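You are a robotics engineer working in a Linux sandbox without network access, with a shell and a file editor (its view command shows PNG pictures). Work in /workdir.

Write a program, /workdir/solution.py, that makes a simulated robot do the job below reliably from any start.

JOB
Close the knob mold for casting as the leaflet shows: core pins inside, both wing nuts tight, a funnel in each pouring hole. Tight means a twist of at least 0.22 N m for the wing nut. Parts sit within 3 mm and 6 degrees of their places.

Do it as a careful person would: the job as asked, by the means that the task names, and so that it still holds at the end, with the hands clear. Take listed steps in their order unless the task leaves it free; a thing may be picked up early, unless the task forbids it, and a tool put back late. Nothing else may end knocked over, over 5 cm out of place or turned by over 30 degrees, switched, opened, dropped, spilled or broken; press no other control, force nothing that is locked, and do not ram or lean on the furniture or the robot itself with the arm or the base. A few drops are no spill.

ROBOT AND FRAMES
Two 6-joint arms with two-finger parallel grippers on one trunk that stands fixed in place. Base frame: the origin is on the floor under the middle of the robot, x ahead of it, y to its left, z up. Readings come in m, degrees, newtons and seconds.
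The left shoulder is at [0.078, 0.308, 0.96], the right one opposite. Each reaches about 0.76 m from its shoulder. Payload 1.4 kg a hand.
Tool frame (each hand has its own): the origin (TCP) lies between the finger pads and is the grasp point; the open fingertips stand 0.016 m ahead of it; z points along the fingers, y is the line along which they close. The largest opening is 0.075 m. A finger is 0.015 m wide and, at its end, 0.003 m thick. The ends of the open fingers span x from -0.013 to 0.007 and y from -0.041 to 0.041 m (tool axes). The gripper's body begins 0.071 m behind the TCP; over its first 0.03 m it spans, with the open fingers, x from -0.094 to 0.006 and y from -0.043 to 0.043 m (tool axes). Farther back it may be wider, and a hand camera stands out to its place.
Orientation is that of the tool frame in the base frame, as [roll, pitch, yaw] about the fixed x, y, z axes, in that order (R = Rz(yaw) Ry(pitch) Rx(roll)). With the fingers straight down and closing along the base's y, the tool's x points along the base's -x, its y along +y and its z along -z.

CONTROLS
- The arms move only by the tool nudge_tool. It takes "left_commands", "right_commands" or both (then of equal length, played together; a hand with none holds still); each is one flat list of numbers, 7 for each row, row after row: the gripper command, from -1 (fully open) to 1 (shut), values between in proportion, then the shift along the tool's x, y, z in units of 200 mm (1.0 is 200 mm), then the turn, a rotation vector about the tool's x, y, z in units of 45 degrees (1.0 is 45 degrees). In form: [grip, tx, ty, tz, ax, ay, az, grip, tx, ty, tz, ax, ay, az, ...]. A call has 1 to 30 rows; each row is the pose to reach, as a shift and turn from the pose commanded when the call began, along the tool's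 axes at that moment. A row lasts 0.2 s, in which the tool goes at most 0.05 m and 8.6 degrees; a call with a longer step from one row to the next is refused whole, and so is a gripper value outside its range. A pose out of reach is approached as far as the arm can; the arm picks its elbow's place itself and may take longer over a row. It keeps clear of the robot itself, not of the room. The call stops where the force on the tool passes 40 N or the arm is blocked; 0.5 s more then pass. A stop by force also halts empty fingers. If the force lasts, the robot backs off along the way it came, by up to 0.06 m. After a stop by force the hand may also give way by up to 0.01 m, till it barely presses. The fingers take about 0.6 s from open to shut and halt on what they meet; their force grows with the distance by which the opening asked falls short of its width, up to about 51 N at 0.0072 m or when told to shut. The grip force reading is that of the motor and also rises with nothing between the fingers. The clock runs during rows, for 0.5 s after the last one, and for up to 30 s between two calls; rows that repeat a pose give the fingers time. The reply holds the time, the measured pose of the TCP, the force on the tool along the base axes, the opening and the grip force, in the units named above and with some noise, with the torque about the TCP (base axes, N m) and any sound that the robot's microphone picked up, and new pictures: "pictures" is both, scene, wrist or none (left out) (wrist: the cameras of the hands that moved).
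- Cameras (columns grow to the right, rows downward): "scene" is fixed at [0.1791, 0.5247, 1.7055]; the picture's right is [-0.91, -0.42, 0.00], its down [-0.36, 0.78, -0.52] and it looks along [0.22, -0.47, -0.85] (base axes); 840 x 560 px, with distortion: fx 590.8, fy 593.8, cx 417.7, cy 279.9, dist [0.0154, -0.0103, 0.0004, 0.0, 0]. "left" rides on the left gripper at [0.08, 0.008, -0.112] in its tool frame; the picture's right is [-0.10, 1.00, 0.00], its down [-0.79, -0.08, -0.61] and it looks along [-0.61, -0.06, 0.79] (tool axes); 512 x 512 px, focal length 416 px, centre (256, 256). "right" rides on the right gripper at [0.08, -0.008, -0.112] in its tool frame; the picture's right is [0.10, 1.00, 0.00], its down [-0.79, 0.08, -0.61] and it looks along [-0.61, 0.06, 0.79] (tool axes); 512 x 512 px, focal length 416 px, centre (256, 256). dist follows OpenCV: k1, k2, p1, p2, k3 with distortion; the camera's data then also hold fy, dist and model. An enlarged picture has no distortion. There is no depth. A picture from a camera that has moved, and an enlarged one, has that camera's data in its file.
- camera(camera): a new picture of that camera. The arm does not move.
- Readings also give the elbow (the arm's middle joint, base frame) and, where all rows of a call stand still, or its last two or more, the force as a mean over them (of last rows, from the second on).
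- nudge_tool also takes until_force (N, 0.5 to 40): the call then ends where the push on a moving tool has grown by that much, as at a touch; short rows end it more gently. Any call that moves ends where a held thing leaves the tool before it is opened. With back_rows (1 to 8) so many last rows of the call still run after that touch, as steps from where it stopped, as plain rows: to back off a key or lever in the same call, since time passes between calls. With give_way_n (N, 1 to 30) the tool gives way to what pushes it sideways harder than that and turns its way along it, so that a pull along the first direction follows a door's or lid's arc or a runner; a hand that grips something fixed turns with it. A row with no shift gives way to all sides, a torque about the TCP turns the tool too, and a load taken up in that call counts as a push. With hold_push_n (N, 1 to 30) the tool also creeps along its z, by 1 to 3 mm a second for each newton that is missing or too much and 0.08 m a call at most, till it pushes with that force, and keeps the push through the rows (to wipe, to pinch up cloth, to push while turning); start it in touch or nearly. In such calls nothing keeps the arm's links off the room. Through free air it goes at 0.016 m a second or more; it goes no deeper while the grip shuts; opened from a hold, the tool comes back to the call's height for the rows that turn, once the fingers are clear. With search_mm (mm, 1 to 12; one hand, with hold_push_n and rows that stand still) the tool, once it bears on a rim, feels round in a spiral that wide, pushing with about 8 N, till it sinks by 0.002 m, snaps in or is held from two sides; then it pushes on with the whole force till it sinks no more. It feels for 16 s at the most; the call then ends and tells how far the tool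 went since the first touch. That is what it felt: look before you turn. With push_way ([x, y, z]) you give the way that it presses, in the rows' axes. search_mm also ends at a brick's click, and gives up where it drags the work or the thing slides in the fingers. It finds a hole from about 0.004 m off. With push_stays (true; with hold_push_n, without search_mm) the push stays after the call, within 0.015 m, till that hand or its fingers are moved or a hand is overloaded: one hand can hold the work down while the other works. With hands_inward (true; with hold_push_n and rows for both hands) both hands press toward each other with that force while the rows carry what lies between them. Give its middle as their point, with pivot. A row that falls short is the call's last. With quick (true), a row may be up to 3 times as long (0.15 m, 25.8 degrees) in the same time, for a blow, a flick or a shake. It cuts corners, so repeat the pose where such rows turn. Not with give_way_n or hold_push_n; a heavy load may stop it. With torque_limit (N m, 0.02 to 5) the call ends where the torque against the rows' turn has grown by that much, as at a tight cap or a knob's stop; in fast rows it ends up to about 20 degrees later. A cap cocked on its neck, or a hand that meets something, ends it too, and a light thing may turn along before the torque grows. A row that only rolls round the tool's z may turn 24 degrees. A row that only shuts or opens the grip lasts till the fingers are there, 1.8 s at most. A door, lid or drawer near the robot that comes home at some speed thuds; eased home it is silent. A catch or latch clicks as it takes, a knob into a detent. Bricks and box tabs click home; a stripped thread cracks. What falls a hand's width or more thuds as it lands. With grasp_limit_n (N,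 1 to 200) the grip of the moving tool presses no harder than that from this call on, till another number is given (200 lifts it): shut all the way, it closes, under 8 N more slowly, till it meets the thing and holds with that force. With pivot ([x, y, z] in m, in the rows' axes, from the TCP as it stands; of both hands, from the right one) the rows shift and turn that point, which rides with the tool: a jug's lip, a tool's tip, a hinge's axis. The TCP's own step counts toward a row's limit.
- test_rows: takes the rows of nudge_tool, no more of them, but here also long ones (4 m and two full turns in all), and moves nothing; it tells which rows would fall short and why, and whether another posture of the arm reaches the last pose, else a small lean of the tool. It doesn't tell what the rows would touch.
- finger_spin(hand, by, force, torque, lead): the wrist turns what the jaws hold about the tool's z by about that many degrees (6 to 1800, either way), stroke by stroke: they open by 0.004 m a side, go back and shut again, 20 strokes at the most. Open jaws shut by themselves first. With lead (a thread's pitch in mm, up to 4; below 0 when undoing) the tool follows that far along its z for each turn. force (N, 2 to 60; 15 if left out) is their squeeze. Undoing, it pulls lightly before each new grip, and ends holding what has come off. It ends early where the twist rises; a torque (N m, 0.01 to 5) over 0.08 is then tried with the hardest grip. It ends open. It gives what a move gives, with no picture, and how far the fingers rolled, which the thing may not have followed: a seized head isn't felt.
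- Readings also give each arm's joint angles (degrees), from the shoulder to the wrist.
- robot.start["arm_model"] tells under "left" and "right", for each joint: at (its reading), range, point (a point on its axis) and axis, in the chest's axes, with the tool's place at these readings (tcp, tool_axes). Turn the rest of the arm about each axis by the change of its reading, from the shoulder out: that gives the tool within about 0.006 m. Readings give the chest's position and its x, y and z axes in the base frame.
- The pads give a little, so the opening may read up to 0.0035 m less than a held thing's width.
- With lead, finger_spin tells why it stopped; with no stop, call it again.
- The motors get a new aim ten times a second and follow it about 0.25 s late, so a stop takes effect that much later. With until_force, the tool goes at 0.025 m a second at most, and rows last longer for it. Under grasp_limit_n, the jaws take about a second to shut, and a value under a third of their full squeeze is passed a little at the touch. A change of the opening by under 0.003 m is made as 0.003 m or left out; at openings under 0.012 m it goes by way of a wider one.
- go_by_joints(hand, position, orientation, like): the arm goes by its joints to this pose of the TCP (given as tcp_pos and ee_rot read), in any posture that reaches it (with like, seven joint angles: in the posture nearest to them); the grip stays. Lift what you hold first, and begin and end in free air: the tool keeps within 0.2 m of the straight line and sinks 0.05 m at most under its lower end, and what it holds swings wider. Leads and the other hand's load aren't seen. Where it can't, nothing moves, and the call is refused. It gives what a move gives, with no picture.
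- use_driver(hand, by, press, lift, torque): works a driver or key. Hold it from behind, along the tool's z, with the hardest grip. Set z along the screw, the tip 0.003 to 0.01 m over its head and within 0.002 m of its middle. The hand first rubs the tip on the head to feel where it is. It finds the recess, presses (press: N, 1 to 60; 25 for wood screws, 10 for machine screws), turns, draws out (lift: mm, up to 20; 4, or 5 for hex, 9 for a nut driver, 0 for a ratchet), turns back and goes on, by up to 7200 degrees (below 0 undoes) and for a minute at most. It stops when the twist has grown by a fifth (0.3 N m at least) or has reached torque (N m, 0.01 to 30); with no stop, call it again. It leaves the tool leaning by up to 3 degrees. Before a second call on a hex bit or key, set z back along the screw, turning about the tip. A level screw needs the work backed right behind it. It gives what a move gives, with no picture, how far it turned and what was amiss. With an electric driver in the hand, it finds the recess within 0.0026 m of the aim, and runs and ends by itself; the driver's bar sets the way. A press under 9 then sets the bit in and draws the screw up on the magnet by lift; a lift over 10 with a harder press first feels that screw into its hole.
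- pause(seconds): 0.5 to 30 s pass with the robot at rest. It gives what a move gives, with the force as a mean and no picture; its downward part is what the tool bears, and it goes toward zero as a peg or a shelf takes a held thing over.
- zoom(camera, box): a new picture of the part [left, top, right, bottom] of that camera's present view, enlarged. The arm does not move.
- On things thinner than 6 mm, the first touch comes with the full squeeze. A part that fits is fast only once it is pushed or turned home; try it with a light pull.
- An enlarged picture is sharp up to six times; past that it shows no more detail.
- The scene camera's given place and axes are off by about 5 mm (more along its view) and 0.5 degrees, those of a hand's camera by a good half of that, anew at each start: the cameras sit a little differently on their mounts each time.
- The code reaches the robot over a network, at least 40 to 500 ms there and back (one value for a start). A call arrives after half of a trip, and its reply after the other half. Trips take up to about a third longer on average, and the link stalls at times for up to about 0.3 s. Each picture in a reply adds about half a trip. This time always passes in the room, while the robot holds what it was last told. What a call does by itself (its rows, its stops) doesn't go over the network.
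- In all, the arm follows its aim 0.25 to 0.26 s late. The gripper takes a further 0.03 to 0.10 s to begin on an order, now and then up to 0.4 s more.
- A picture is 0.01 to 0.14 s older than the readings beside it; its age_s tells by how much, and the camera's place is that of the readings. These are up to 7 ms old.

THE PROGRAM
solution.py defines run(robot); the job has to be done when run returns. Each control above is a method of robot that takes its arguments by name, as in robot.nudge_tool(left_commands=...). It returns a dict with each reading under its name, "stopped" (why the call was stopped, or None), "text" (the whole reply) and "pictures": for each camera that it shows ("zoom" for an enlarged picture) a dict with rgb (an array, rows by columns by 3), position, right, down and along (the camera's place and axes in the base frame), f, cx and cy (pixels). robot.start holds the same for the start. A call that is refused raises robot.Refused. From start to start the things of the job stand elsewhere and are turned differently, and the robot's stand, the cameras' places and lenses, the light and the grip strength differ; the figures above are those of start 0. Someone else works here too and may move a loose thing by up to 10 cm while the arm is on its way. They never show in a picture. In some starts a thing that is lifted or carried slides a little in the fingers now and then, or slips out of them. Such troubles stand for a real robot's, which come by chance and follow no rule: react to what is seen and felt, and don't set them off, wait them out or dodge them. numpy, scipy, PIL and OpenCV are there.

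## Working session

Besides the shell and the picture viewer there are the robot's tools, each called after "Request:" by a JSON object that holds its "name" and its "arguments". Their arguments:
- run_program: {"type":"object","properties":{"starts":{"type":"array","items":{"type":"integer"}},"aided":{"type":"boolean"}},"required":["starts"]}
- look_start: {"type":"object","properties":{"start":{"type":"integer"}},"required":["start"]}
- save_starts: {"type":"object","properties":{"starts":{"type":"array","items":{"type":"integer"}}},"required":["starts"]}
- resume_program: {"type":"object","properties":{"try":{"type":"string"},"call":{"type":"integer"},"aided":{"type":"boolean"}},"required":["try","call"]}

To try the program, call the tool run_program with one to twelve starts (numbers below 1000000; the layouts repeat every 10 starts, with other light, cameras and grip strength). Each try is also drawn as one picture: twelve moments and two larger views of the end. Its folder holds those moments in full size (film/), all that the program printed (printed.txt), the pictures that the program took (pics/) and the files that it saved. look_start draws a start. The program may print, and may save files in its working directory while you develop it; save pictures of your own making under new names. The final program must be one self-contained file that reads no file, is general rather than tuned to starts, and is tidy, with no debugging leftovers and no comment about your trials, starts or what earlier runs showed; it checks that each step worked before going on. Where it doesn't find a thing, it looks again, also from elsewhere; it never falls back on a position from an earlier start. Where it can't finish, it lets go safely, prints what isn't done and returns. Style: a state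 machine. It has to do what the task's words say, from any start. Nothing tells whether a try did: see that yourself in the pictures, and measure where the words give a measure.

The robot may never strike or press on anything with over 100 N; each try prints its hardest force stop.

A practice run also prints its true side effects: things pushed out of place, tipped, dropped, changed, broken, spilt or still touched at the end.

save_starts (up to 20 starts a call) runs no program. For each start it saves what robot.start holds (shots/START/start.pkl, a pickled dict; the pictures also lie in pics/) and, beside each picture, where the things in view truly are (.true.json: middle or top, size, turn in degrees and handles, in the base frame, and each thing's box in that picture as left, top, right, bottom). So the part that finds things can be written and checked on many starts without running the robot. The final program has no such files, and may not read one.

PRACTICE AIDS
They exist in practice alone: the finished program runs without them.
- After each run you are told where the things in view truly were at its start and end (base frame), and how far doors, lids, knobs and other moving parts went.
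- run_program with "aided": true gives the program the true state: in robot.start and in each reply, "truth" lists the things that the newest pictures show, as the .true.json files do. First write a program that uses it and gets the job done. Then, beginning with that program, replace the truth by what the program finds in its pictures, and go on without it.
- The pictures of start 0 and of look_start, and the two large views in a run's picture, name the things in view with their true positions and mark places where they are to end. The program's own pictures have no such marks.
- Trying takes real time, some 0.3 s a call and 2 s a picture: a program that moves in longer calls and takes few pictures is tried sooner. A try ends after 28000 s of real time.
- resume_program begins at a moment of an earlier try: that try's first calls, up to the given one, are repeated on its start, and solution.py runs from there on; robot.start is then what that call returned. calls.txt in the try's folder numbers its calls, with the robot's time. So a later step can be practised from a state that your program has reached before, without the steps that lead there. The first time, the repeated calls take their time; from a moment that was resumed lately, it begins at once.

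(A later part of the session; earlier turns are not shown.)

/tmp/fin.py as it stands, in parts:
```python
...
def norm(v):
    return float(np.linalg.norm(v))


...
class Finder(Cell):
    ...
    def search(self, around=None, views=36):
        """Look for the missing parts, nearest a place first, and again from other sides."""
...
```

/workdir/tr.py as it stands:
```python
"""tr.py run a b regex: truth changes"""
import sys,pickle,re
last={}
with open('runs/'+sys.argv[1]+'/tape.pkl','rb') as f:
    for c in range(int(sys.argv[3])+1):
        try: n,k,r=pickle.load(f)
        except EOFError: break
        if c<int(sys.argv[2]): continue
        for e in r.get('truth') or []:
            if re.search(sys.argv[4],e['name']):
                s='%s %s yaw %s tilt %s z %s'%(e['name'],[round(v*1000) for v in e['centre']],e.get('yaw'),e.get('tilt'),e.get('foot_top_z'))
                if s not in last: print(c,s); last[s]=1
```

```bash
cd /workdir; python3 tr.py 053_start120 0 620 'base' | cut -c1-70 | head -20; awk -F'[][ ]' '$2>=780 && $2<=1020' runs/053_start120/log.txt | grep -v '>>\|colour\|unrest' | cut -c1-170 | head -120
```

```text
0 clamp base [525, 35, 795] yaw -90.0 tilt 0 z [0.751, 0.839]
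180 clamp base [534, 72, 795] yaw -86.0 tilt 0 z [0.751, 0.839]
599 clamp base [534, 72, 795] yaw -86.0 tilt 0 z [0.751, 0.84]
[781 1592s] nut 0.796 [-77.4, 3.1, 78.1] 74 [-82.0, 0.2, 79.7] 166
[783 1597s] mold 0.648 635 [-13.2 6.4 -3.2 0.1 0.7 -0.5]
[784 1597s] mold 0.561 828 [-0.1 0.6 0.2 0.3 0. 0.1]
[784 1597s] nut 0.786 [82.3, -7.5, 79.2] 86.5 [82.2, -0.0, 81.3] -169
[787 1607s] stroke 1 [-0.07, 0.05, 0.11] None
[790 1616s] stroke 2 [-0.06, 0.05, 0.06] None
[793 1625s] stroke 3 [-0.05, 0.09, 0.1] None
[796 1634s] stroke 4 [-0.07, 0.11, 0.02] None
[799 1643s] stroke 5 [-0.04, -0.01, 0.05] None
[802 1651s] stroke 6 [-0.05, 0.01, 0.05] None
[804 1653s] mold 0.898 567 [3.2 6.2 -5.5 0.8 0.4 0.1]
[805 1653s] nut 0.702 [79.6, 0.1, 78.2] 82.4 [83.1, -1.0, 80.2] 15.1
[807 1659s] mold 0.962 654 [1.4 -3.6 -2. 0. 1. 0.1]
[810 1662s] nut 0.729 [81.3, -3.3, 81.6] 84.4 [82.3, -0.8, 82.4] 15.6
[814 1669s] stroke 1 [0.01, 0.06, 0.07] None
[817 1679s] stroke 2 [-0.07, -0.03, 0.11] None
[820 1686s] <nudge_tool> {'quick': True, 'torque_limit': 0.2} stopped in row 10 (left hand): the torque grew by the amount asked; the commanded pose is now the measured o
[820 1686s] stroke 3 [-0.03, 0.02, 0.0] stopped in row 10 (left hand): the torque grew by the amount asked; the commanded pose is now the measured one
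[822 1688s] mold 0.741 772 [6.2 -0.7 5.1 -0.2 -1.4 -3.2]
[823 1688s] mold 0.624 966 [-0. 0. 0.1 0. 0. 0. ]
[823 1688s] nut 0.568 [84.0, 4.8, 80.8] 74.2 [82.2, -1.2, 82.1] 90.5
[825 1692s] mold 0.771 617 [-9.8 3.3 -3.5 -0.4 0.3 -0.2]
[826 1692s] mold 0.569 843 [-0. 0. 0. -0. 0. -0.]
[826 1692s] nut 0.756 [78.7, -6.7, 80.9] 88.4 [82.2, -0.2, 81.1] -87.4
[829 1698s] <nudge_tool> {'quick': True, 'torque_limit': 0.2} stopped in row 6 (left hand): the torque grew by the amount asked; the commanded pose is now the measured on
[829 1698s] stroke 1 [-0.01, -0.03, 0.03] stopped in row 6 (left hand): the torque grew by the amount asked; the commanded pose is now the measured one
[831 1700s] mold 0.373 819 [15.1 -12.3 -0.1 -0.7 -0.1 -6.1]
[833 1704s] mold 0.762 353 [1.5 -5.9 3.5 -1.4 0.5 -8.8]
[834 1704s] nut 0.66 [79.9, 3.1, 81.9] 77.2 [81.3, -1.2, 83.4] -87.2
[838 1710s] mold 0.886 571 [1.1 -2.2 3.5 0.7 -1.3 -0.9]
[839 1710s] nut 0.54 [81.6, 4.3, 81.2] 76.5 [81.2, -0.3, 82.4] 90
[843 1716s] mold 0.839 305 [3.4 2.4 0.8 0.3 0.2 0.8]
[844 1716s] mold 0.747 416 [-0. 0. 0. -0. -0.1 -0. ]
[844 1716s] nut 0.614 [80.2, 2.8, 80.3] 76.8 [81.2, -0.3, 82.4] 92.2
[848 1724s] stroke 1 [0.04, 0.03, 0.06] None
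[851 1732s] stroke 2 [0.01, 0.03, 0.05] None
[854 1741s] stroke 3 [0.0, 0.04, 0.04] None
[857 1749s] <nudge_tool> {'quick': True, 'torque_limit': 0.2} stopped in row 13 (left hand): the torque grew by the amount asked; the commanded pose is now the measured o
[857 1749s] stroke 4 [0.01, 0.01, -0.03] stopped in row 13 (left hand): the torque grew by the amount asked; the commanded pose is now the measured one
[861 1752s] mold 0.391 790 [-14.1 2.4 0.4 0.3 -0. -6.4]
[863 1757s] mold 0.341 228 [-13.3 2.2 -0.5 0.6 0.9 -6.1]
[865 1761s] mold 0.309 622 [-18.8 9.2 -0.7 -0.1 0.1 -3.9]
[865 1761s] SETBACK SCREW a wing nut is not to be seen on its stud
[867 1766s] mold 0.236 593 [-12. -4. -0.6 -0.3 -0.3 5.7]
[869 1772s] mold 0.766 743 [10.8 -5.5 4. -0.1 0. -0.4]
[871 1775s] mold 0.835 525 [9.2 -2. 4.9 -0.4 -0.6 0.1]
[872 1775s] mold 0.72 615 [-0.1 -0.3 -0. -0.1 -0. -0. ]
[872 1775s] nut 0.759 [81.4, 2.9, 78.4] 76.2 [81.2, 0.4, 78.9] 87.7
[874 1780s] mold 0.271 458 [21.4 -7.6 -0.8 -0.5 -1.5 -0.1]
[878 1785s] mold 0.859 542 [-2.8 0.6 -2.5 1.4 -0.1 0.9]
[879 1785s] nut 0.77 [-83.3, 0.5, 78.1] 78.1 [-81.0, 1.2, 78.7] 166
[881 1789s] mold 0.639 215 [-9.2 1.5 -6.4 0.3 0.9 -0.1]
[882 1789s] mold 0.55 266 [0. -0. -0.1 0. 0. -0. ]
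[882 1789s] nut 0.138 [-83.6, -1.6, 78.4] 81 [-82.0, 0.8, 78.1] 25.6
[884 1794s] mold 0.865 580 [9.3 -1.6 6.6 -0.4 -0.8 -0.3]
[885 1794s] nut 0.703 [-82.8, -0.6, 77.8] 78.9 [-82.0, 0.8, 78.1] 166
[889 1804s] stroke 1 [-0.04, -0.06, 0.04] None
[892 1812s] stroke 2 [0.05, 0.03, 0.04] None
[894 1814s] mold 0.813 241 [6.3 -8.6 8.8 -0.3 -2.2 -0.2]
[897 1816s] mold 0.639 302 [0.1 0. 0.3 0. 0. -0.2]
[897 1816s] nut 0.293 [-80.4, 3.2, 77.7] 75.9 [-82.5, 0.5, 77.6] 160
[899 1823s] mold 0.589 429 [-12.8 8.2 -7.8 -0.3 0.8 0.2]
[901 1828s] mold 0.446 176 [-19.6 13.8 -0.8 0.4 1.3 3.9]
[901 1828s] SETBACK SCREW a wing nut is not to be seen on its stud
[903 1832s] mold 0.866 641 [-11.7 8.6 -7.3 -0.4 0.9 0. ]
[905 1836s] mold 0.812 542 [8.1 1.1 1. -0.2 -0.4 0.1]
[906 1836s] nut 0.754 [80.7, 0.8, 76.1] 76 [81.4, 0.7, 77.9] 87.3
[908 1840s] mold 0.738 243 [-1.8 -3.6 -5.1 0.7 0.1 1.1]
[911 1842s] mold 0.573 321 [0. -0. -0.1 -0. -0. 0. ]
[911 1842s] nut 0.702 [-84.2, 0.1, 78.7] 79.5 [-82.5, 0.5, 77.6] 161
[913 1845s] mold 0.726 245 [-1. -0.5 -1.1 -0.1 0.1 -0.1]
[914 1845s] mold 0.582 314 [0.1 -0. -0. -0. -0. -0.1]
[914 1845s] nut 0.689 [-85.0, -3.5, 80.0] 84 [-83.3, 0.6, 79.5] -18.9
[917 1856s] <nudge_tool> {'quick': True, 'torque_limit': 0.2} stopped in row 10 (left hand): the torque grew by the amount asked; the commanded pose is now the measured o
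[917 1856s] stroke 1 [-0.02, 0.09, 0.0] stopped in row 10 (left hand): the torque grew by the amount asked; the commanded pose is now the measured one
[921 1859s] mold 0.794 163 [1.8 1.7 2. -0.1 -0.1 -1.6]
[922 1859s] mold 0.737 226 [0. 0. 0.3 -0. -0.1 -0.1]
[922 1859s] nut 0.708 [-82.3, 3.5, 81.5] 77.8 [-83.6, 0.1, 83.4] 99.4
[924 1862s] mold 0.772 184 [-6.2 3.9 -3.8 0.3 0.7 -0. ]
[925 1862s] mold 0.5 290 [0. -0. -0. -0. 0. 0.]
[925 1862s] nut 0.813 [-84.5, -3.5, 83.3] 87.4 [-83.4, 0.7, 82.4] 100
[928 1870s] <nudge_tool> {'quick': True, 'torque_limit': 0.2} stopped in row 7 (left hand): the torque grew by the amount asked; the commanded pose is now the measured on
[928 1870s] stroke 1 [0.02, 0.04, -0.06] stopped in row 7 (left hand): the torque grew by the amount asked; the commanded pose is now the measured one
[932 1873s] mold 0.693 254 [2.3 0.1 2.1 -0.5 -0.6 -3.1]
[933 1873s] mold 0.671 362 [0. -0. 0. -0. 0. 0.1]
[933 1873s] nut 0.78 [-82.9, 3.8, 81.8] 77.8 [-83.6, 0.0, 83.4] 85.4
[935 1876s] mold 0.807 192 [-8.9 6.4 -0.4 1.9 1.5 0.5]
[938 1878s] mold 0.571 291 [-0. 0.1 0. 0. 0. -0. ]
[938 1878s] nut 0.765 [-83.0, -2.6, 83.2] 86.1 [-83.6, 0.7, 82.4] 84.3
[941 1884s] <nudge_tool> {'quick': True, 'torque_limit': 0.2} stopped in row 8 (left hand): the torque grew by the amount asked; the commanded pose is now the measured on
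[941 1884s] stroke 1 [0.0, 0.0, -0.01] stopped in row 8 (left hand): the torque grew by the amount asked; the commanded pose is now the measured one
[943 1886s] mold 0.708 144 [13.6 -12.2 7.9 -1.1 0.8 -2.8]
[946 1888s] mold 0.486 208 [0. 0. 0.1 -0.1 -0. 0. ]
[946 1888s] nut 0.251 [-82.4, -0.2, 83.4] 82.8 [-83.0, 0.1, 83.4] -132
[948 1894s] mold 0.857 525 [-9.4 8.9 -6.5 -0.4 -0. 0.3]
[949 1894s] mold 0.694 786 [0.3 0.5 -0.1 0.3 -0.1 0.1]
[949 1894s] nut 0.636 [-84.0, 0.8, 82.1] 80.9 [-83.0, 0.1, 83.4] -136
[949 1894s] SETBACK SCREW a wing nut does not run down its stud
[953 1907s] mold 0.759 400 [-3. 2.9 -2.7 -0.8 1. -0. ]
[956 1909s] mold 0.613 515 [0. 0. -0. 0. 0. -0.]
[956 1909s] nut 0.302 [80.3, -1.8, 76.9] 79.2 [81.1, 0.7, 76.9] 94.6
[958 1913s] mold 0.807 229 [-6.5 1.1 -5. 0.8 2. 0.2]
[961 1915s] mold 0.542 358 [0. 0. -0.2 0. 0.1 0. ]
[961 1915s] nut 0.217 [80.7, 1.7, 76.6] 75.6 [81.1, 0.7, 76.9] -162
[965 1922s] mold 0.718 787 [16.6 -8.6 6.4 0.8 -1.6 -0.3]
[966 1922s] mold 0.653 1038 [0.2 0.2 0.2 -0. -0.2 0. ]
[966 1922s] nut 0.796 [82.7, 0.8, 76.7] 75.9 [81.1, 0.7, 76.9] 86.1
[968 1926s] mold 0.589 231 [-6.1 1.8 4.7 0.8 1.2 -0.6]
[971 1928s] mold 0.55 361 [-0.1 0.3 0.3 0.1 -0. 0.2]
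[971 1928s] nut 0.667 [-81.4, 3.4, 81.0] 77.8 [-83.3, 0.2, 82.4] -137
[973 1931s] mold 0.834 320 [1.9 -1.9 0.4 -0.8 -1.3 1.2]
[974 1931s] mold 0.692 455 [0. -0. 0.1 0. 0. -0. ]
[974 1931s] nut 0.664 [-81.7, 2.9, 80.5] 78.2 [-82.6, 0.5, 81.4] -139
[978 1938s] stroke 1 [-0.05, -0.04, 0.07] None
[981 1946s] stroke 2 [-0.02, 0.01, 0.06] None
[984 1955s] stroke 3 [-0.02, -0.02, 0.02] None
[987 1963s] stroke 4 [0.0, 0.09, 0.05] None
[991 1967s] mold 0.872 180 [0.1 2.5 -1. -0.3 -1.1 -1.5]
[992 1967s] nut 0.875 [-82.7, -0.0, 78.0] 78.2 [-82.3, 0.9, 77.9] 35.9
[994 1972s] mold 0.8 418 [2.7 3.1 -1.1 -1.1 0.6 0.1]
```

```bash
cd /workdir; grep -h "mount" runs/053_start12[0129]/log.txt runs/053_start13[0-3]/log.txt | cut -c1-260; for s in 120 121 122 129 130 131 132 133 135 136 138 139; do echo -n "$s: "; grep -h '\] mold ' runs/053_start$s/log.txt | python3 -c "
import sys,re,numpy as np
v=[]
for l in sys.stdin:
    m=re.search(r'mold (\S+) (\d+) \[(.*)\]',l)
    if float(m.group(1))>0.55: v.append(np.linalg.norm([float(x) for x in m.group(3).split()[:3]]))
v=np.array(v); print(len(v),(v>5).sum(),(v>8).sum(),(v>12).sum())"; done
```

```text
[20 55s] left mount 0.974 [-0.6 3.8 0.7 0.2 0.6 0.3] [-0.0, 0.0, -0.2, 7.3, 0.9, -0.1] [0. 0. -7.4 0. -0.1 0.2] [0.6, 0.5, 0.5, 0.6, 0.5, 1.0, 0.8]
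[37 99s] right mount 0.977 [3.1 0.7 3.2 -0.6 0.7 -0.4] [1.6, 0.3, 0.8, -0.2, -0.4, -3.4] [-2.2 2. 3.4 0.2 -0.1 0. ] [0.6, 0.6, 0.5, 0.6, 0.5, 1.0, 0.8, 0.4, 0.5, 0.4, 0.7, 0.5, 0.6, 0.3]
[820 1686s] <nudge_tool> {'quick': True, 'torque_limit': 0.2} stopped in row 10 (left hand): the torque grew by the amount asked; the commanded pose is now the measured one
[820 1686s] stroke 3 [-0.03, 0.02, 0.0] stopped in row 10 (left hand): the torque grew by the amount asked; the commanded pose is now the measured one
[829 1698s] <nudge_tool> {'quick': True, 'torque_limit': 0.2} stopped in row 6 (left hand): the torque grew by the amount asked; the commanded pose is now the measured one
[829 1698s] stroke 1 [-0.01, -0.03, 0.03] stopped in row 6 (left hand): the torque grew by the amount asked; the commanded pose is now the measured one
[857 1749s] <nudge_tool> {'quick': True, 'torque_limit': 0.2} stopped in row 13 (left hand): the torque grew by the amount asked; the commanded pose is now the measured one
[857 1749s] stroke 4 [0.01, 0.01, -0.03] stopped in row 13 (left hand): the torque grew by the amount asked; the commanded pose is now the measured one
[917 1856s] <nudge_tool> {'quick': True, 'torque_limit': 0.2} stopped in row 10 (left hand): the torque grew by the amount asked; the commanded pose is now the measured one
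[917 1856s] stroke 1 [-0.02, 0.09, 0.0] stopped in row 10 (left hand): the torque grew by the amount asked; the commanded pose is now the measured one
[928 1870s] <nudge_tool> {'quick': True, 'torque_limit': 0.2} stopped in row 7 (left hand): the torque grew by the amount asked; the commanded pose is now the measured one
[928 1870s] stroke 1 [0.02, 0.04, -0.06] stopped in row 7 (left hand): the torque grew by the amount asked; the commanded pose is now the measured one
[941 1884s] <nudge_tool> {'quick': True, 'torque_limit': 0.2} stopped in row 8 (left hand): the torque grew by the amount asked; the commanded pose is now the measured one
[941 1884s] stroke 1 [0.0, 0.0, -0.01] stopped in row 8 (left hand): the torque grew by the amount asked; the commanded pose is now the measured one
[1001 1987s] <nudge_tool> {'quick': True, 'torque_limit': 0.2} stopped in row 14 (left hand): the torque grew by the amount asked; the commanded pose is now the measured one
[1001 1987s] stroke 2 [-0.02, -0.01, -0.03] stopped in row 14 (left hand): the torque grew by the amount asked; the commanded pose is now the measured one
[1014 2011s] <nudge_tool> {'torque_limit': 0.15} stopped in row 17 (left hand): the torque grew by the amount asked; the commanded pose is now the measured one
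[1043 2052s] <nudge_tool> {'torque_limit': 0.15} stopped in row 10 (left hand): the torque grew by the amount asked; the commanded pose is now the measured one
[18 54s] left mount 0.977 [-2.2 0.5 1.3 0.5 0.4 0.2] [0.0, 0.2, 0.1, -0.7, 1.7, 1.8] [0. 0. 1.7 -0.2 -0. -0. ] [0.5, 0.4, 0.3, 0.6, 0.3, 0.4, 0.5]
[35 109s] right mount 0.96 [2.4 -3.4 3.1 0.1 0.5 -0.4] [1.5, 0.1, -0.2, -3.3, 1.4, -4.1] [-1.2 1.4 1.7 -0.5 0.1 -0.3] [0.5, 0.4, 0.3, 0.6, 0.3, 0.4, 0.5, 0.4, 0.4, 0.3, 0.4, 0.4, 0.3, 0.4]
[691 1366s] <nudge_tool> {'torque_limit': 0.15} stopped in row 24 (left hand): the torque grew by the amount asked; the commanded pose is now the measured one
[729 1410s] <nudge_tool> {'torque_limit': 0.15} stopped in row 21 (left hand): the torque grew by the amount asked; the commanded pose is now the measured one
[19 68s] left mount 0.97 [3.2 2.2 0.1 0.3 0.6 0.2] [-0.0, -0.0, 0.1, -1.9, -0.7, -2.2] [-0. 0. 0.6 0. -0. 0.1] [0.5, 0.5, 0.8, 0.5, 0.5, 0.5, 0.6]
[36 126s] right mount 0.965 [1.3 -2. -1.4 -0.3 0.7 -0.3] [-0.9, 0.0, 0.9, 0.2, 0.7, -4.0] [0.9 1.5 1.3 0.1 -0.4 -0.3] [0.5, 0.5, 0.8, 0.5, 0.5, 0.5, 0.6, 0.4, 0.5, 0.4, 0.6, 0.6, 0.8, 0.5]
[646 1694s] <nudge_tool> {'torque_limit': 0.15} stopped in row 13 (left hand): the torque grew by the amount asked; the commanded pose is now the measured one
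[674 1740s] <nudge_tool> {'torque_limit': 0.15} stopped in row 11 (left hand): the torque grew by the amount asked; the commanded pose is now the measured one
[19 61s] left mount 0.972 [-3.2 0. 0.9 0.4 -0. 0.3] [-0.0, -0.0, 1.6, 2.5, 0.7, -1.9] [0. -0. 1.1 -0. 0.5 0. ] [2.6, 1.1, 1.0, 0.6, 0.8, 0.4, 1.0, 0.9]
[38 120s] right mount 0.931 [3.3 1.8 3.7 -0.5 0.7 -0.7] [0.3, 0.3, 0.4, 0.5, -0.7, 0.7] [-1. 1.9 1.9 -0. -0.2 0.2] [2.6, 1.1, 1.0, 0.6, 0.8, 0.4, 1.0, 0.9, 0.3, 0.6, 0.6, 0.3, 0.3, 0.5, 0.3]
[735 1582s] <nudge_tool> {'torque_limit': 0.15} stopped in row 21 (left hand): the torque grew by the amount asked; the commanded pose is now the measured one
[796 1698s] <nudge_tool> {'torque_limit': 0.15} stopped in row 16 (left hand): the torque grew by the amount asked; the commanded pose is now the measured one
[20 58s] left mount 0.972 [-2.8 3.8 1.3 0.1 0.3 0.3] [0.0, 0.0, 0.0, 7.1, 0.8, -0.2] [0. 0. -6.6 0.1 0.2 0.1] [0.7, 0.6, 0.4, 0.6, 0.4, 0.8, 0.6]
[37 105s] right mount 0.972 [1.6 -2.2 -0.7 -0.2 0.2 -0.4] [1.6, 0.4, 0.8, -0.2, -0.5, -3.2] [-2.2 1.7 4.2 -0.1 0.3 0.1] [0.7, 0.6, 0.4, 0.6, 0.4, 0.8, 0.6, 0.4, 0.5, 0.4, 0.6, 0.4, 0.4, 0.4]
[703 1312s] <nudge_tool> {'torque_limit': 0.15} stopped in row 17 (left hand): the torque grew by the amount asked; the commanded pose is now the measured one
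[729 1349s] <nudge_tool> {'torque_limit': 0.15} stopped in row 18 (left hand): the torque grew by the amount asked; the commanded pose is now the measured one
[18 53s] left mount 0.973 [0.2 -2.1 -0.4 0.6 0.5 0.6] [-0.0, 0.3, 0.0, -0.8, 1.8, 2.2] [-0. -0. 1.8 -0.1 -0. -0.2] [0.6, 0.3, 0.2, 0.6, 0.3, 0.5, 0.5]
[35 106s] right mount 0.958 [-2.1 -2.2 4.5 -0.4 0.4 -0.2] [1.6, 0.2, -0.1, -3.5, 1.4, -4.1] [-1.1 0.4 3.1 0.1 -0. -0.3] [0.6, 0.3, 0.2, 0.6, 0.3, 0.5, 0.5, 0.3, 0.4, 0.3, 0.5, 0.5, 0.3, 0.4]
[640 1203s] <nudge_tool> {'quick': True, 'torque_limit': 0.2} stopped in row 12 (left hand): the torque grew by the amount asked; the commanded pose is now the measured one
[640 1203s] stroke 3 [-0.03, -0.01, 0.01] stopped in row 12 (left hand): the torque grew by the amount asked; the commanded pose is now the measured one
[649 1218s] <nudge_tool> {'torque_limit': 0.15} stopped in row 15 (left hand): the torque grew by the amount asked; the commanded pose is now the measured one
[676 1251s] <nudge_tool> {'torque_limit': 0.15} stopped in row 14 (left hand): the torque grew by the amount asked; the commanded pose is now the measured one
[19 65s] left mount 0.95 [0.7 1.7 2. 0.5 0.4 -0.2] [-0.0, -0.0, 0.2, -2.0, -0.7, -2.6] [0. -0. 1.4 -0.1 -0. 0.2] [0.5, 0.6, 0.6, 0.2, 0.4, 0.3, 0.6]
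[36 120s] right mount 0.965 [-1.3 0.2 4.8 -0.5 0.6 -0.3] [-1.0, -0.0, 1.0, 0.2, 0.6, -4.3] [0.9 2.3 1.3 0.2 -0.2 -0.2] [0.5, 0.6, 0.6, 0.2, 0.4, 0.3, 0.6, 0.3, 0.4, 0.5, 0.6, 0.6, 0.8, 0.4]
[698 1459s] <nudge_tool> {'torque_limit': 0.15} stopped in row 10 (left hand): the torque grew by the amount asked; the commanded pose is now the measured one
[18 54s] left mount 0.964 [3.6 1.7 -2.3 0.2 0.6 0.3] [-0.0, -0.4, 0.6, -1.9, 0.9, -0.3] [-0. -0. 0.8 0. 0.1 0. ] [0.2, 0.3, 0.3, 0.4, 0.2, 0.3, 0.3]
[36 110s] right mount 0.958 [-0.8 1.1 5.3 -0.4 0.4 -0.5] [-0.1, 0.1, 0.1, 1.8, 3.8, -2.6] [0.7 3.7 -2.9 0. 0.1 -0. ] [0.2, 0.3, 0.3, 0.3, 0.3, 0.3, 0.3, 0.7, 0.3, 0.6, 0.4, 0.7, 0.5, 0.5]
[474 1055s] <nudge_tool> {'torque_limit': 0.15} stopped in row 14 (left hand): the torque grew by the amount asked; the commanded pose is now the measured one
[503 1089s] <nudge_tool> {'torque_limit': 0.15} stopped in row 9 (left hand): the torque grew by the amount asked; the commanded pose is now the measured one
120: 152 70 43 16
121: 67 6 1 0
122: 59 4 0 0
129: 71 13 5 0
130: 110 28 6 1
131: 41 1 0 0
132: 75 10 0 0
133: 37 3 0 0
135: 45 6 0 0
136: 24 0 0 0
138: 33 3 0 0
139: 41 15 2 0
```

```bash
cd /workdir; awk -F'[][ ]' '$2>=690 && $2<=900' runs/053_start121/log.txt | grep -v '>>\|colour\|unrest\|] mold' | cut -c1-330 | head -60; python3 tr.py 053_start121 600 1000 'base' | cut -c1-70
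```

```text
[691 1366s] <nudge_tool> {'torque_limit': 0.15} stopped in row 24 (left hand): the torque grew by the amount asked; the commanded pose is now the measured one
[691 1366s] resists 37 112 0.02 [2.5 0.2 -2.1 1.2 -3.5 -14.6]
[723 1395s] nut 0.805 [81.0, 2.5, 76.5] 75.7 [80.2, 2.7, 77.0] -172
[723 1395s] tighten left False 188 2.73 0.01/0/14/0 0.08/0/16/2 0.11/0/15/2 0.05/0/16/3 0.09/0/16/3 0.08/0/16/4 0.14/1/13/5 0.14/0/12/5 0.17/0/17/5 0.05/0/12/4 0.08/0/12/3 0.04/0/15/3 0.09/1/15/4 0.15/2/14/5 0.17/4/16/5 0.12/3/12/6 0.15/5/14/6 0.13/5/17/7 0.16/5/15/8 0.18/5/16/8 0.13/4/13/9 0.12/4/13/9 0.17/3/16/10 0.17/2/13/10 
[726 1400s] nut 0.64 [-83.1, 3.1, 77.6] 77.2 [-83.7, 2.8, 78.0] 52.3
[729 1410s] <nudge_tool> {'torque_limit': 0.15} stopped in row 21 (left hand): the torque grew by the amount asked; the commanded pose is now the measured one
[729 1410s] resists 29 64 0 [0.9 0. 0.3 5.9 -2.7 -13.5]
[738 1419s] <nudge_tool> {} stopped in row 2 (left hand): the arm was blocked (hand on something outside); the commanded pose is now the measured one
[743 1424s] <nudge_tool> {} stopped in row 2 (left hand): the arm was blocked (hand on something outside); the commanded pose is now the measured one
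[746 1428s] <nudge_tool> {} stopped in row 2 (left hand): the arm was blocked (hand on something outside); the commanded pose is now the measured one
[750 1434s] SETBACK TIGHTEN the fingers do not come off a wing nut
[756 1443s] nut 0.624 [-83.2, 2.8, 76.5] 76.4 [-83.5, 2.8, 77.2] 153
[759 1447s] nut 0.627 [80.2, 2.6, 76.7] 76.7 [80.4, 2.5, 76.7] -170
[762 1452s] nut 0.606 [-83.1, 2.8, 76.6] 76.5 [-83.4, 2.7, 76.7] -26.6
[781 1476s] <nudge_tool> {} stopped in row 1 (left hand): the arm was blocked (hand on something outside); the commanded pose is now the measured one
[787 1481s] nut 0.689 [-82.7, 3.2, 76.2] 75.8 [-83.3, 2.7, 76.7] 67.7
[787 1481s] tighten left False 109 85.7 0.02/1/19/0 0.19/0/19/3 0.14/0/18/2 0.12/1/15/3 0.10/1/19/3 0.16/1/16/3 -0.01/0/1/9 0.10/0/17/3 0.14/0/19/3 0.21/1/16/3 0.16/2/19/6 0.02/0/3/6 0.08/4/20/2 0.11/13/21/2 -0.01/7/5/8 0.06/0/21/6 -0.03/0/15/0 0.12/0/15/2 0.15/0/18/2 0.21/0/17/3 0.19/0/17/1 0.12/1/17/2 0.19/0/19/2 0.15/0/18/2 0
[790 1485s] nut 0.722 [80.2, 2.6, 76.9] 76.9 [80.3, 2.6, 76.7] -169
[811 1511s] <nudge_tool> {} stopped in row 5 (left hand): the held thing left the tool; the commanded pose is now the measured one
[814 1512s] nut 0.746 [80.0, 2.0, 76.8] 77.2 [80.3, 2.6, 76.9] 151
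[814 1512s] tighten left True 65.6 39.8 0.04/0/16/0 0.10/0/13/1 0.09/0/12/2 0.09/0/13/2 0.10/0/12/3 0.14/0/12/4 0.16/0/13/3 0.16/0/14/5 0.12/0/14/6 0.17/0/12/6 0.21/0/15/6 0.20/0/14/7 0.30/2/15/8 0.55/6/15/7 0.60/9/13/9 0.64/17/15/9
[817 1519s] nut 0.757 [-83.6, 2.6, 76.2] 76.4 [-83.1, 2.7, 76.7] 68.2
[833 1538s] <nudge_tool> {} stopped in row 2 (left hand): the arm was blocked (hand on something outside); the commanded pose is now the measured one
[836 1543s] SETBACK TIGHTEN the fingers do not come off a wing nut
[842 1552s] nut 0.723 [-83.1, 2.7, 76.4] 76.3 [-83.3, 2.7, 76.7] -164
[845 1556s] nut 0.671 [79.8, 2.2, 76.2] 76.4 [80.0, 2.4, 77.2] -29.8
[848 1561s] nut 0.752 [-83.1, 2.6, 76.3] 76.3 [-83.2, 2.7, 76.7] -165
[854 1572s] <nudge_tool> {} stopped in row 1 (left hand): the arm was blocked (hand on something outside); the commanded pose is now the measured one
[855 1574s] <nudge_tool> {} stopped in row 3 (left hand): the arm was blocked (hand on something outside); the commanded pose is now the measured one
[856 1575s] <nudge_tool> {} stopped in row 3 (left hand): the arm was blocked (hand on something outside); the commanded pose is now the measured one
[860 1580s] <nudge_tool> {} stopped in row 2 (left hand): the arm was blocked (hand on something outside); the commanded pose is now the measured one
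[866 1588s] SETBACK TIGHTEN the fingers do not come off a wing nut
[872 1597s] nut 0.656 [-82.9, 2.5, 76.3] 76.3 [-83.1, 2.7, 76.7] 165
[875 1602s] nut 0.689 [80.0, 2.2, 76.5] 76.6 [80.0, 2.4, 76.7] 151
[878 1606s] nut 0.68 [-83.2, 2.3, 76.4] 76.6 [-83.0, 2.6, 76.7] -16.4
[887 1622s] <nudge_tool> {} stopped in row 2 (left hand): the arm was blocked (hand on something outside); the commanded pose is now the measured one
[890 1625s] <nudge_tool> {} stopped in row 1 (left hand): the arm was blocked (hand on something outside); the commanded pose is now the measured one
[895 1630s] <nudge_tool> {} stopped in row 2 (left hand): the arm was blocked (hand on something outside); the commanded pose is now the measured one
[899 1637s] <nudge_tool> {} stopped in row 6 (left hand): the held thing left the tool; the commanded pose is now the measured one
600 clamp base [523, 35, 795] yaw -92.0 tilt 0 z [0.751, 0.839]
649 clamp base [522, 35, 795] yaw -92.0 tilt 0 z [0.751, 0.839]
716 clamp base [522, 36, 795] yaw -92.0 tilt 0 z [0.751, 0.839]
749 clamp base [521, 36, 795] yaw -92.0 tilt 0 z [0.751, 0.839]
766 clamp base [521, 35, 795] yaw -92.0 tilt 0 z [0.751, 0.839]
899 clamp base [516, 37, 795] yaw -95.0 tilt 0 z [0.751, 0.839]
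914 clamp base [510, 36, 795] yaw -100.0 tilt 0 z [0.751, 0.839]
935 clamp base [509, 36, 795] yaw -100.0 tilt 0 z [0.751, 0.839]
990 clamp base [509, 37, 795] yaw -100.0 tilt 0 z [0.751, 0.839]
```

```bash
cd /workdir; python3 tp.py 053_start121 743 752 | cut -c1-220; python3 tp.py 053_start121 831 837 | cut -c1-220; python3 tp.py 053_start130 866 872 | cut -c1-220; cat tp.py
```

```text
743 l 2 g0.44 [518.6, -41.4, 846.2] [159.4, 3.4, 59.3] F [-4.2, 2.2, 3.0] T [-0.01, -0.01, 0.02] o 0.0215 0.0 stopped in row 2 (left hand): the arm wa 
744 l 3 g0.44 [514.3, -39.9, 840.1] [161.5, 2.7, 53.5] F [0.7, -0.8, 19.7] T [-0.17, 0.03, 0.08] o 0.022 3.5  
745 l 1 g0.44 [516.5, -41.3, 841.5] [162.4, 0.7, 48.1] F [-3.1, 1.6, 21.4] T [-0.27, 0.03, 0.11] o 0.0204 13.4  
746 l 2 g0.44 [521.2, -41.7, 847.6] [162.4, -0.8, 45.8] F [-3.9, 3.0, 4.6] T [-0.1, 0.08, -0.01] o 0.0191 7.0 stopped in row 2 (left hand): the arm wa 
747 l 3 g0.44 [514.5, -41.8, 837.3] [165.0, -1.3, 40.1] F [1.3, -2.3, 21.2] T [0.11, 0.12, 0.06] o 0.0218 0.0  
748 l 6 g0.44 [512.4, -37.2, 858.1] [166.0, 3.7, 57.1] F [1.3, -0.4, -2.0] T [-0.02, -0.06, -0.01] o 0.0222 0.7  
749 l 4 g0.44 [511.3, -39.8, 854.4] [165.9, 3.5, 57.4] F [0.2, 0.2, -2.3] T [0.0, -0.07, -0.02] o 0.0224 0.6  
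750 l 4 g0.44 [509.6, -37.1, 857.5] [166.6, 3.4, 57.4] F [-3.6, 2.4, -1.4] T [-0.02, -0.07, 0.01] o 0.0222 0.0  
751 l 2 g0.44 [494.7, -25.2, 881.4] [169.6, 3.5, 57.4] F [6.5, -6.5, 0.9] T [0.05, 0.04, 0.04] o 0.0222 0.0  
752 l 10 g0.44 [469.1, 59.0, 947.5] [157.1, -14.2, 76.8] F [3.1, -2.6, 1.8] T [0.01, 0.07, -0.05] o 0.0222 0.1  
831 l 1 g0.44 [511.5, -43.5, 842.3] [164.4, 20.5, 96.3] F [3.9, -4.1, 16.5] T [-0.11, 0.19, 0.16] o 0.0215 2.3  
832 l 1 g0.44 [511.1, -44.4, 842.3] [163.2, 19.3, 92.0] F [3.5, -3.6, 16.8] T [-0.1, 0.17, 0.13] o 0.0215 2.2  
833 l 2 g0.44 [517.0, -47.2, 847.1] [160.5, 16.7, 86.6] F [0.9, -1.2, 5.7] T [-0.01, 0.02, 0.02] o 0.0211 0.2 stopped in row 2 (left hand): the arm wa 
834 l 5 g0.44 [510.8, -41.7, 863.2] [168.8, 20.1, 105.3] F [-6.0, 5.1, -1.9] T [0.01, -0.07, -0.04] o 0.0212 0.1  
835 l 4 g0.44 [511.3, -41.7, 862.5] [168.3, 19.8, 105.3] F [-3.7, 2.1, -0.5] T [-0.03, -0.08, 0.0] o 0.0212 0.0  
836 l 4 g0.44 [511.5, -42.2, 863.0] [168.3, 19.7, 105.3] F [2.0, -2.1, 0.4] T [0.08, 0.0, -0.01] o 0.0212 0.0  
837 l 2 g0.44 [496.0, -31.7, 884.7] [170.6, 17.7, 105.7] F [-4.4, 3.6, -1.7] T [-0.03, -0.04, 0.04] o 0.0212 0.0  
866 l 1 g0.44 [503.0, -66.7, 860.1] [-168.0, 27.2, 161.4] F [-2.0, -2.8, 21.2] T [0.25, 0.02, 0.03] o 0.0201 0.1  
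867 l 1 g0.44 [502.5, -68.4, 860.2] [-172.0, 28.5, 154.1] F [-4.5, 2.0, 21.8] T [0.21, 0.02, 0.03] o 0.0201 0.1  
868 l 1 g0.44 [501.4, -65.8, 858.6] [-174.6, 28.8, 148.1] F [-0.3, -2.3, 20.6] T [0.25, -0.03, 0.03] o 0.0201 0.2  
869 l 6 g0.44 [497.2, -61.1, 874.8] [-167.5, 23.7, 167.3] F [-8.5, 4.4, -1.6] T [-0.02, -0.12, -0.01] o 0.0205 0.1  
870 l 4 g0.44 [499.7, -63.2, 879.6] [-166.8, 24.3, 167.6] F [-7.1, 5.2, -1.0] T [0.0, -0.04, -0.04] o 0.0205 0.1  
871 l 4 g0.44 [499.4, -62.9, 878.1] [-166.9, 24.0, 167.6] F [-6.2, 4.5, -0.9] T [-0.03, -0.03, 0.0] o 0.0205 0.1  
872 l 2 g0.44 [493.7, -59.4, 919.7] [-167.7, 23.9, 167.4] F [-7.0, 6.2, -2.1] T [-0.06, -0.05, 0.01] o 0.0205 0.1  
import pickle,sys,numpy as np
def tape(d):
    out=[]
    with open(d+'/tape.pkl','rb') as f:
        while True:
            try: n,k,r=pickle.load(f)
            except EOFError: break
            out.append((n,k,{a:b for a,b in r.items() if a!='pictures'}))
    return out
if __name__=='__main__':
    t=tape('runs/'+sys.argv[1]); a,b=int(sys.argv[2]),int(sys.argv[3])
    for i in range(a,b+1):
        n,k,r=t[i]
        h='left' if 'left_commands' in k or k.get('camera')=='left' else 'right'
        if n!='nudge_tool':
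            print(i,n); continue
        print(i,h[0],len(k[h+'_commands'])//7,'g%.2f'%k[h+'_commands'][0],np.round(np.array(r[h+'_tcp_pos'])*1000,1).tolist(),r[h+'_ee_rot'],'F',r[h+'_ft_force'],'T',r[h+'_wrist_torque'],'o',r[h+'_opening'],r[h+'_finger_force'],(r['stopped'] or '')[:40], r[h+'_joint angles'] if len(sys.argv)>4 else '')
```

```bash
cd /workdir; for s in 120 121 122 129 130 131 132 133 135 136 138 139; do echo "$s $(stat -c %y runs/053_start$s/state_start.pkl | cut -c12-19) $(stat -c %y runs/053_start$s/log.txt | cut -c12-19) $(ls runs/053_start$s/pics | grep -c png)"; done; for s in 120 121 122 123 124 125 126 127 128 129; do echo "$s $(stat -c %y runs/052_start$s/state_start.pkl | cut -c12-19) $(stat -c %y runs/052_start$s/log.txt | cut -c12-19)"; done; df -h /workdir | tail -1; du -sh runs
```

```text
120 04:21:45 05:27:41 574
121 04:20:12 04:57:34 331
122 04:22:22 05:05:19 344
129 04:21:45 05:04:47 403
130 04:19:48 06:41:27 679
131 04:20:44 05:00:07 350
132 04:18:20 05:09:57 328
133 04:17:25 04:43:43 221
135 04:18:31 04:49:55 248
136 04:18:18 04:46:28 229
138 04:18:48 04:48:14 234
139 04:18:55 04:55:13 241
120 03:08:54 03:46:28
121 03:09:18 03:40:35
122 03:07:26 03:59:12
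123 03:07:17 03:32:33
124 03:06:29 03:33:15
125 03:07:20 03:46:06
126 03:07:07 03:30:59
127 03:08:43 03:33:12
128 03:07:32 03:37:02
129 03:11:44 03:52:22
/dev/vda        252G   21G   61G  26% /
19G	runs
```

```bash
cd /workdir; for p in "139 236 262" "129 550 575" "120 520 545"; do set -- $p; echo == $1; awk -F'[][ ]' -v a=$2 -v b=$3 '$2>=a && $2<=b' runs/053_start$1/log.txt | grep -v 'colour\|unrest\|] mold' | cut -c1-150 | head -24;  done; python3 tr.py 053_start139 236 262 'nut' | cut -c1-80
```

```text
== 139
[241 559s] spot wing nut 0.846 251 [1.2 3.7 -4.1 -12.8 18.9 -0.3]
[241 559s] settle 0.846 0.686 [1.2 -2.9 4.3 -0.4 3.1 1.2]
[241 559s] approach [2.6 0.9 0.1 -3.3 5.6 0.9] lean 15.8
[246 566s] straddle True [0. 0.5 2.1 0.2 -0. 0.3] [-2.3, 0.1, 5.3]
[247 567s] closed 0.0119 56.1 [0.8 -0.1 -0. 0.1 -0.5 0.3]
[247 567s] ODD grasp
[248 569s] SETBACK TAKE there is no way on with the wing nut
[248 569s] >> RECOVER
[253 588s] relay 0.5 [-3.1 -3.3 -0.4 -0.5 0.5 -0.2] [-2.0, -3.2, 6.6]
[257 591s] spot wing nut 0.834 242 [3.4 7.5 1.3 123.8 -115.4 1.9]
[257 591s] settle 0.834 0.827 [-0.2 0.7 -0.8 0.2 -0.2 -0.4]
[257 591s] >> CHOOSE
[257 591s] plan wing nut right 13.9 False w 0.045 lean put 45 part tilt 30
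[257 591s] >> TAKE
[259 609s] spot wing nut 0.794 207 [-1.5 -1.5 -2.8 -0.3 -0.7 0.5]
[259 609s] settle 0.794 0.69 [2. -1.1 2.7 -0.7 0.6 0.9]
[259 609s] approach [0.6 -2.4 0. -0.3 -0.5 1.4] lean 15.3
[262 616s] straddle True [1.3 -0.4 -1.7 -0.2 -0. 0. ] [0.1, -1.1, 2.5]
== 129
[551 1134s] nut 0.835 [81.4, 1.6, 78.5] 79.6 [81.7, -0.1, 79.5] 0.758
[551 1134s] >> CHOOSE
[551 1134s] plan wing nut right 13.9 False w 0.045 lean put 45 part tilt 30
[551 1134s] >> TAKE
[554 1158s] spot wing nut 0.7 254 [4.5 2.3 -3.3 -10.7 -1. 0.6]
[554 1158s] settle 0.7 0.647 [-2.7 -0.4 4.1 -2.9 0.2 -2. ]
[554 1158s] approach [1.9 2.1 0.3 -0.4 -2.6 -1.3] lean 16.4
[559 1165s] straddle True [2.3 0. 5.7 0.1 -0.6 -0.1] [-0.4, -3.3, 7.0]
[560 1167s] closed 0.0116 55.9 [-0.7 -0.5 -1.1 -0. 0.2 -0.2]
[560 1167s] ODD grasp
[561 1168s] SETBACK TAKE there is no way on with the wing nut
[561 1168s] >> RECOVER
[566 1187s] relay 0.5 [-1.4 1.4 -0.1 -0.2 0.6 0.2] [-0.2, -1.7, 5.5]
[570 1190s] spot wing nut 0.775 259 [8.4 9.4 -0.4 159.6 -62.7 -2.3]
[570 1190s] settle 0.775 0.722 [-1.2 -0.3 1.5 -0.7 0.3 -0.3]
[570 1190s] >> CHOOSE
[570 1190s] plan wing nut right 21.4 False w 0.045 lean put 12 part tilt 117
[570 1190s] >> TAKE
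[572 1206s] spot wing nut 0.854 253 [1. -3.1 -7.9 -1. 2.7 1.2]
[572 1206s] settle 0.854 0.756 [-2.4 0.6 9.2 -2.6 -0. -1.5]
[572 1206s] approach [-1.3 -2.5 1.3 0.1 0.2 -0.3] lean 14.2
== 120
[522 962s] level 0.985 0.965 [0.1 1.1 -0.2 -0.4 0. -0.5]
[522 962s] PLACED clamp plate 1 0.985 201 [0.8 -0.3 -0. 0. 0. -0.5]
[524 967s] level 0.99 0.99 [0.1 1. -0.6 0. 0.5 -0.5]
[524 967s] PLACED clamp plate 2 0.99 419 [1. -0.2 -0.2 0. -0. -0.5]
[524 967s] >> CHOOSE
[524 967s] plan wing nut left 9.06 False w 0.045 lean put 30 part tilt 30
[524 967s] >> TAKE
[526 986s] spot wing nut 0.814 170 [1.9 1.3 -12.7 0.8 -8.4 0.2]
[526 986s] settle 0.814 0.572 [0.4 0.1 12.5 1.2 -9. 1.2]
[526 986s] approach [1.9 1.4 0.6 3.8 -0.4 1.9] lean 26
[529 990s] straddle True [0.6 0.4 -1.2 -0.1 -0.3 -0. ] [0.4, 1.4, 2.3]
[530 992s] closed 0.011 50.9 [-1.5 0.6 -1.9 0.1 0.1 -0.4]
[530 992s] ODD grasp
[531 993s] SETBACK TAKE there is no way on with the wing nut
[531 993s] >> RECOVER
[536 1010s] relay 0.5 [1.6 -0.8 0.7 -0.3 0. 0. ] [0.1, 0.6, 2.7]
[540 1013s] spot wing nut 0.751 246 [5.3 -2.4 -4.2 -25.3 18.2 -25.9]
[540 1013s] settle 0.751 0.64 [0.7 0.2 8.5 -1.8 -5.6 3. ]
[540 1013s] >> CHOOSE
[540 1013s] plan wing nut left 17.3 False w 0.045 lean put 2 part tilt 117
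[540 1013s] >> TAKE
[543 1036s] spot wing nut 0.821 171 [-3.1 -6.1 -7.1 -1. 0.2 -1. ]
[543 1036s] settle 0.821 0.635 [3.6 4.3 10.2 -6.1 -2.3 5.2]
[543 1036s] approach [0. -2.1 2.1 -4.5 2.5 1.2] lean 6.45
236 wing nut [437, -120, 759] yaw -98.0 tilt 90 z [0.745, 0.774]
236 wing nut [343, 9, 759] yaw 31.0 tilt 90 z [0.745, 0.774]
247 wing nut [349, 20, 759] yaw 63.0 tilt 89 z [0.745, 0.774]
248 wing nut [351, 22, 808] yaw 63.0 tilt 89 z [0.793, 0.822]
249 wing nut [352, 22, 809] yaw 62.0 tilt 89 z [0.794, 0.823]
250 wing nut [351, 20, 854] yaw 62.0 tilt 89 z [0.839, 0.868]
251 wing nut [347, 16, 789] yaw 60.0 tilt 82 z [0.777, 0.801]
252 wing nut [346, 17, 766] yaw 60.0 tilt 83 z [0.754, 0.778]
253 wing nut [345, 15, 761] yaw 60.0 tilt 83 z [0.748, 0.773]
255 wing nut [347, 16, 759] yaw 61.0 tilt 90 z [0.745, 0.774]
```

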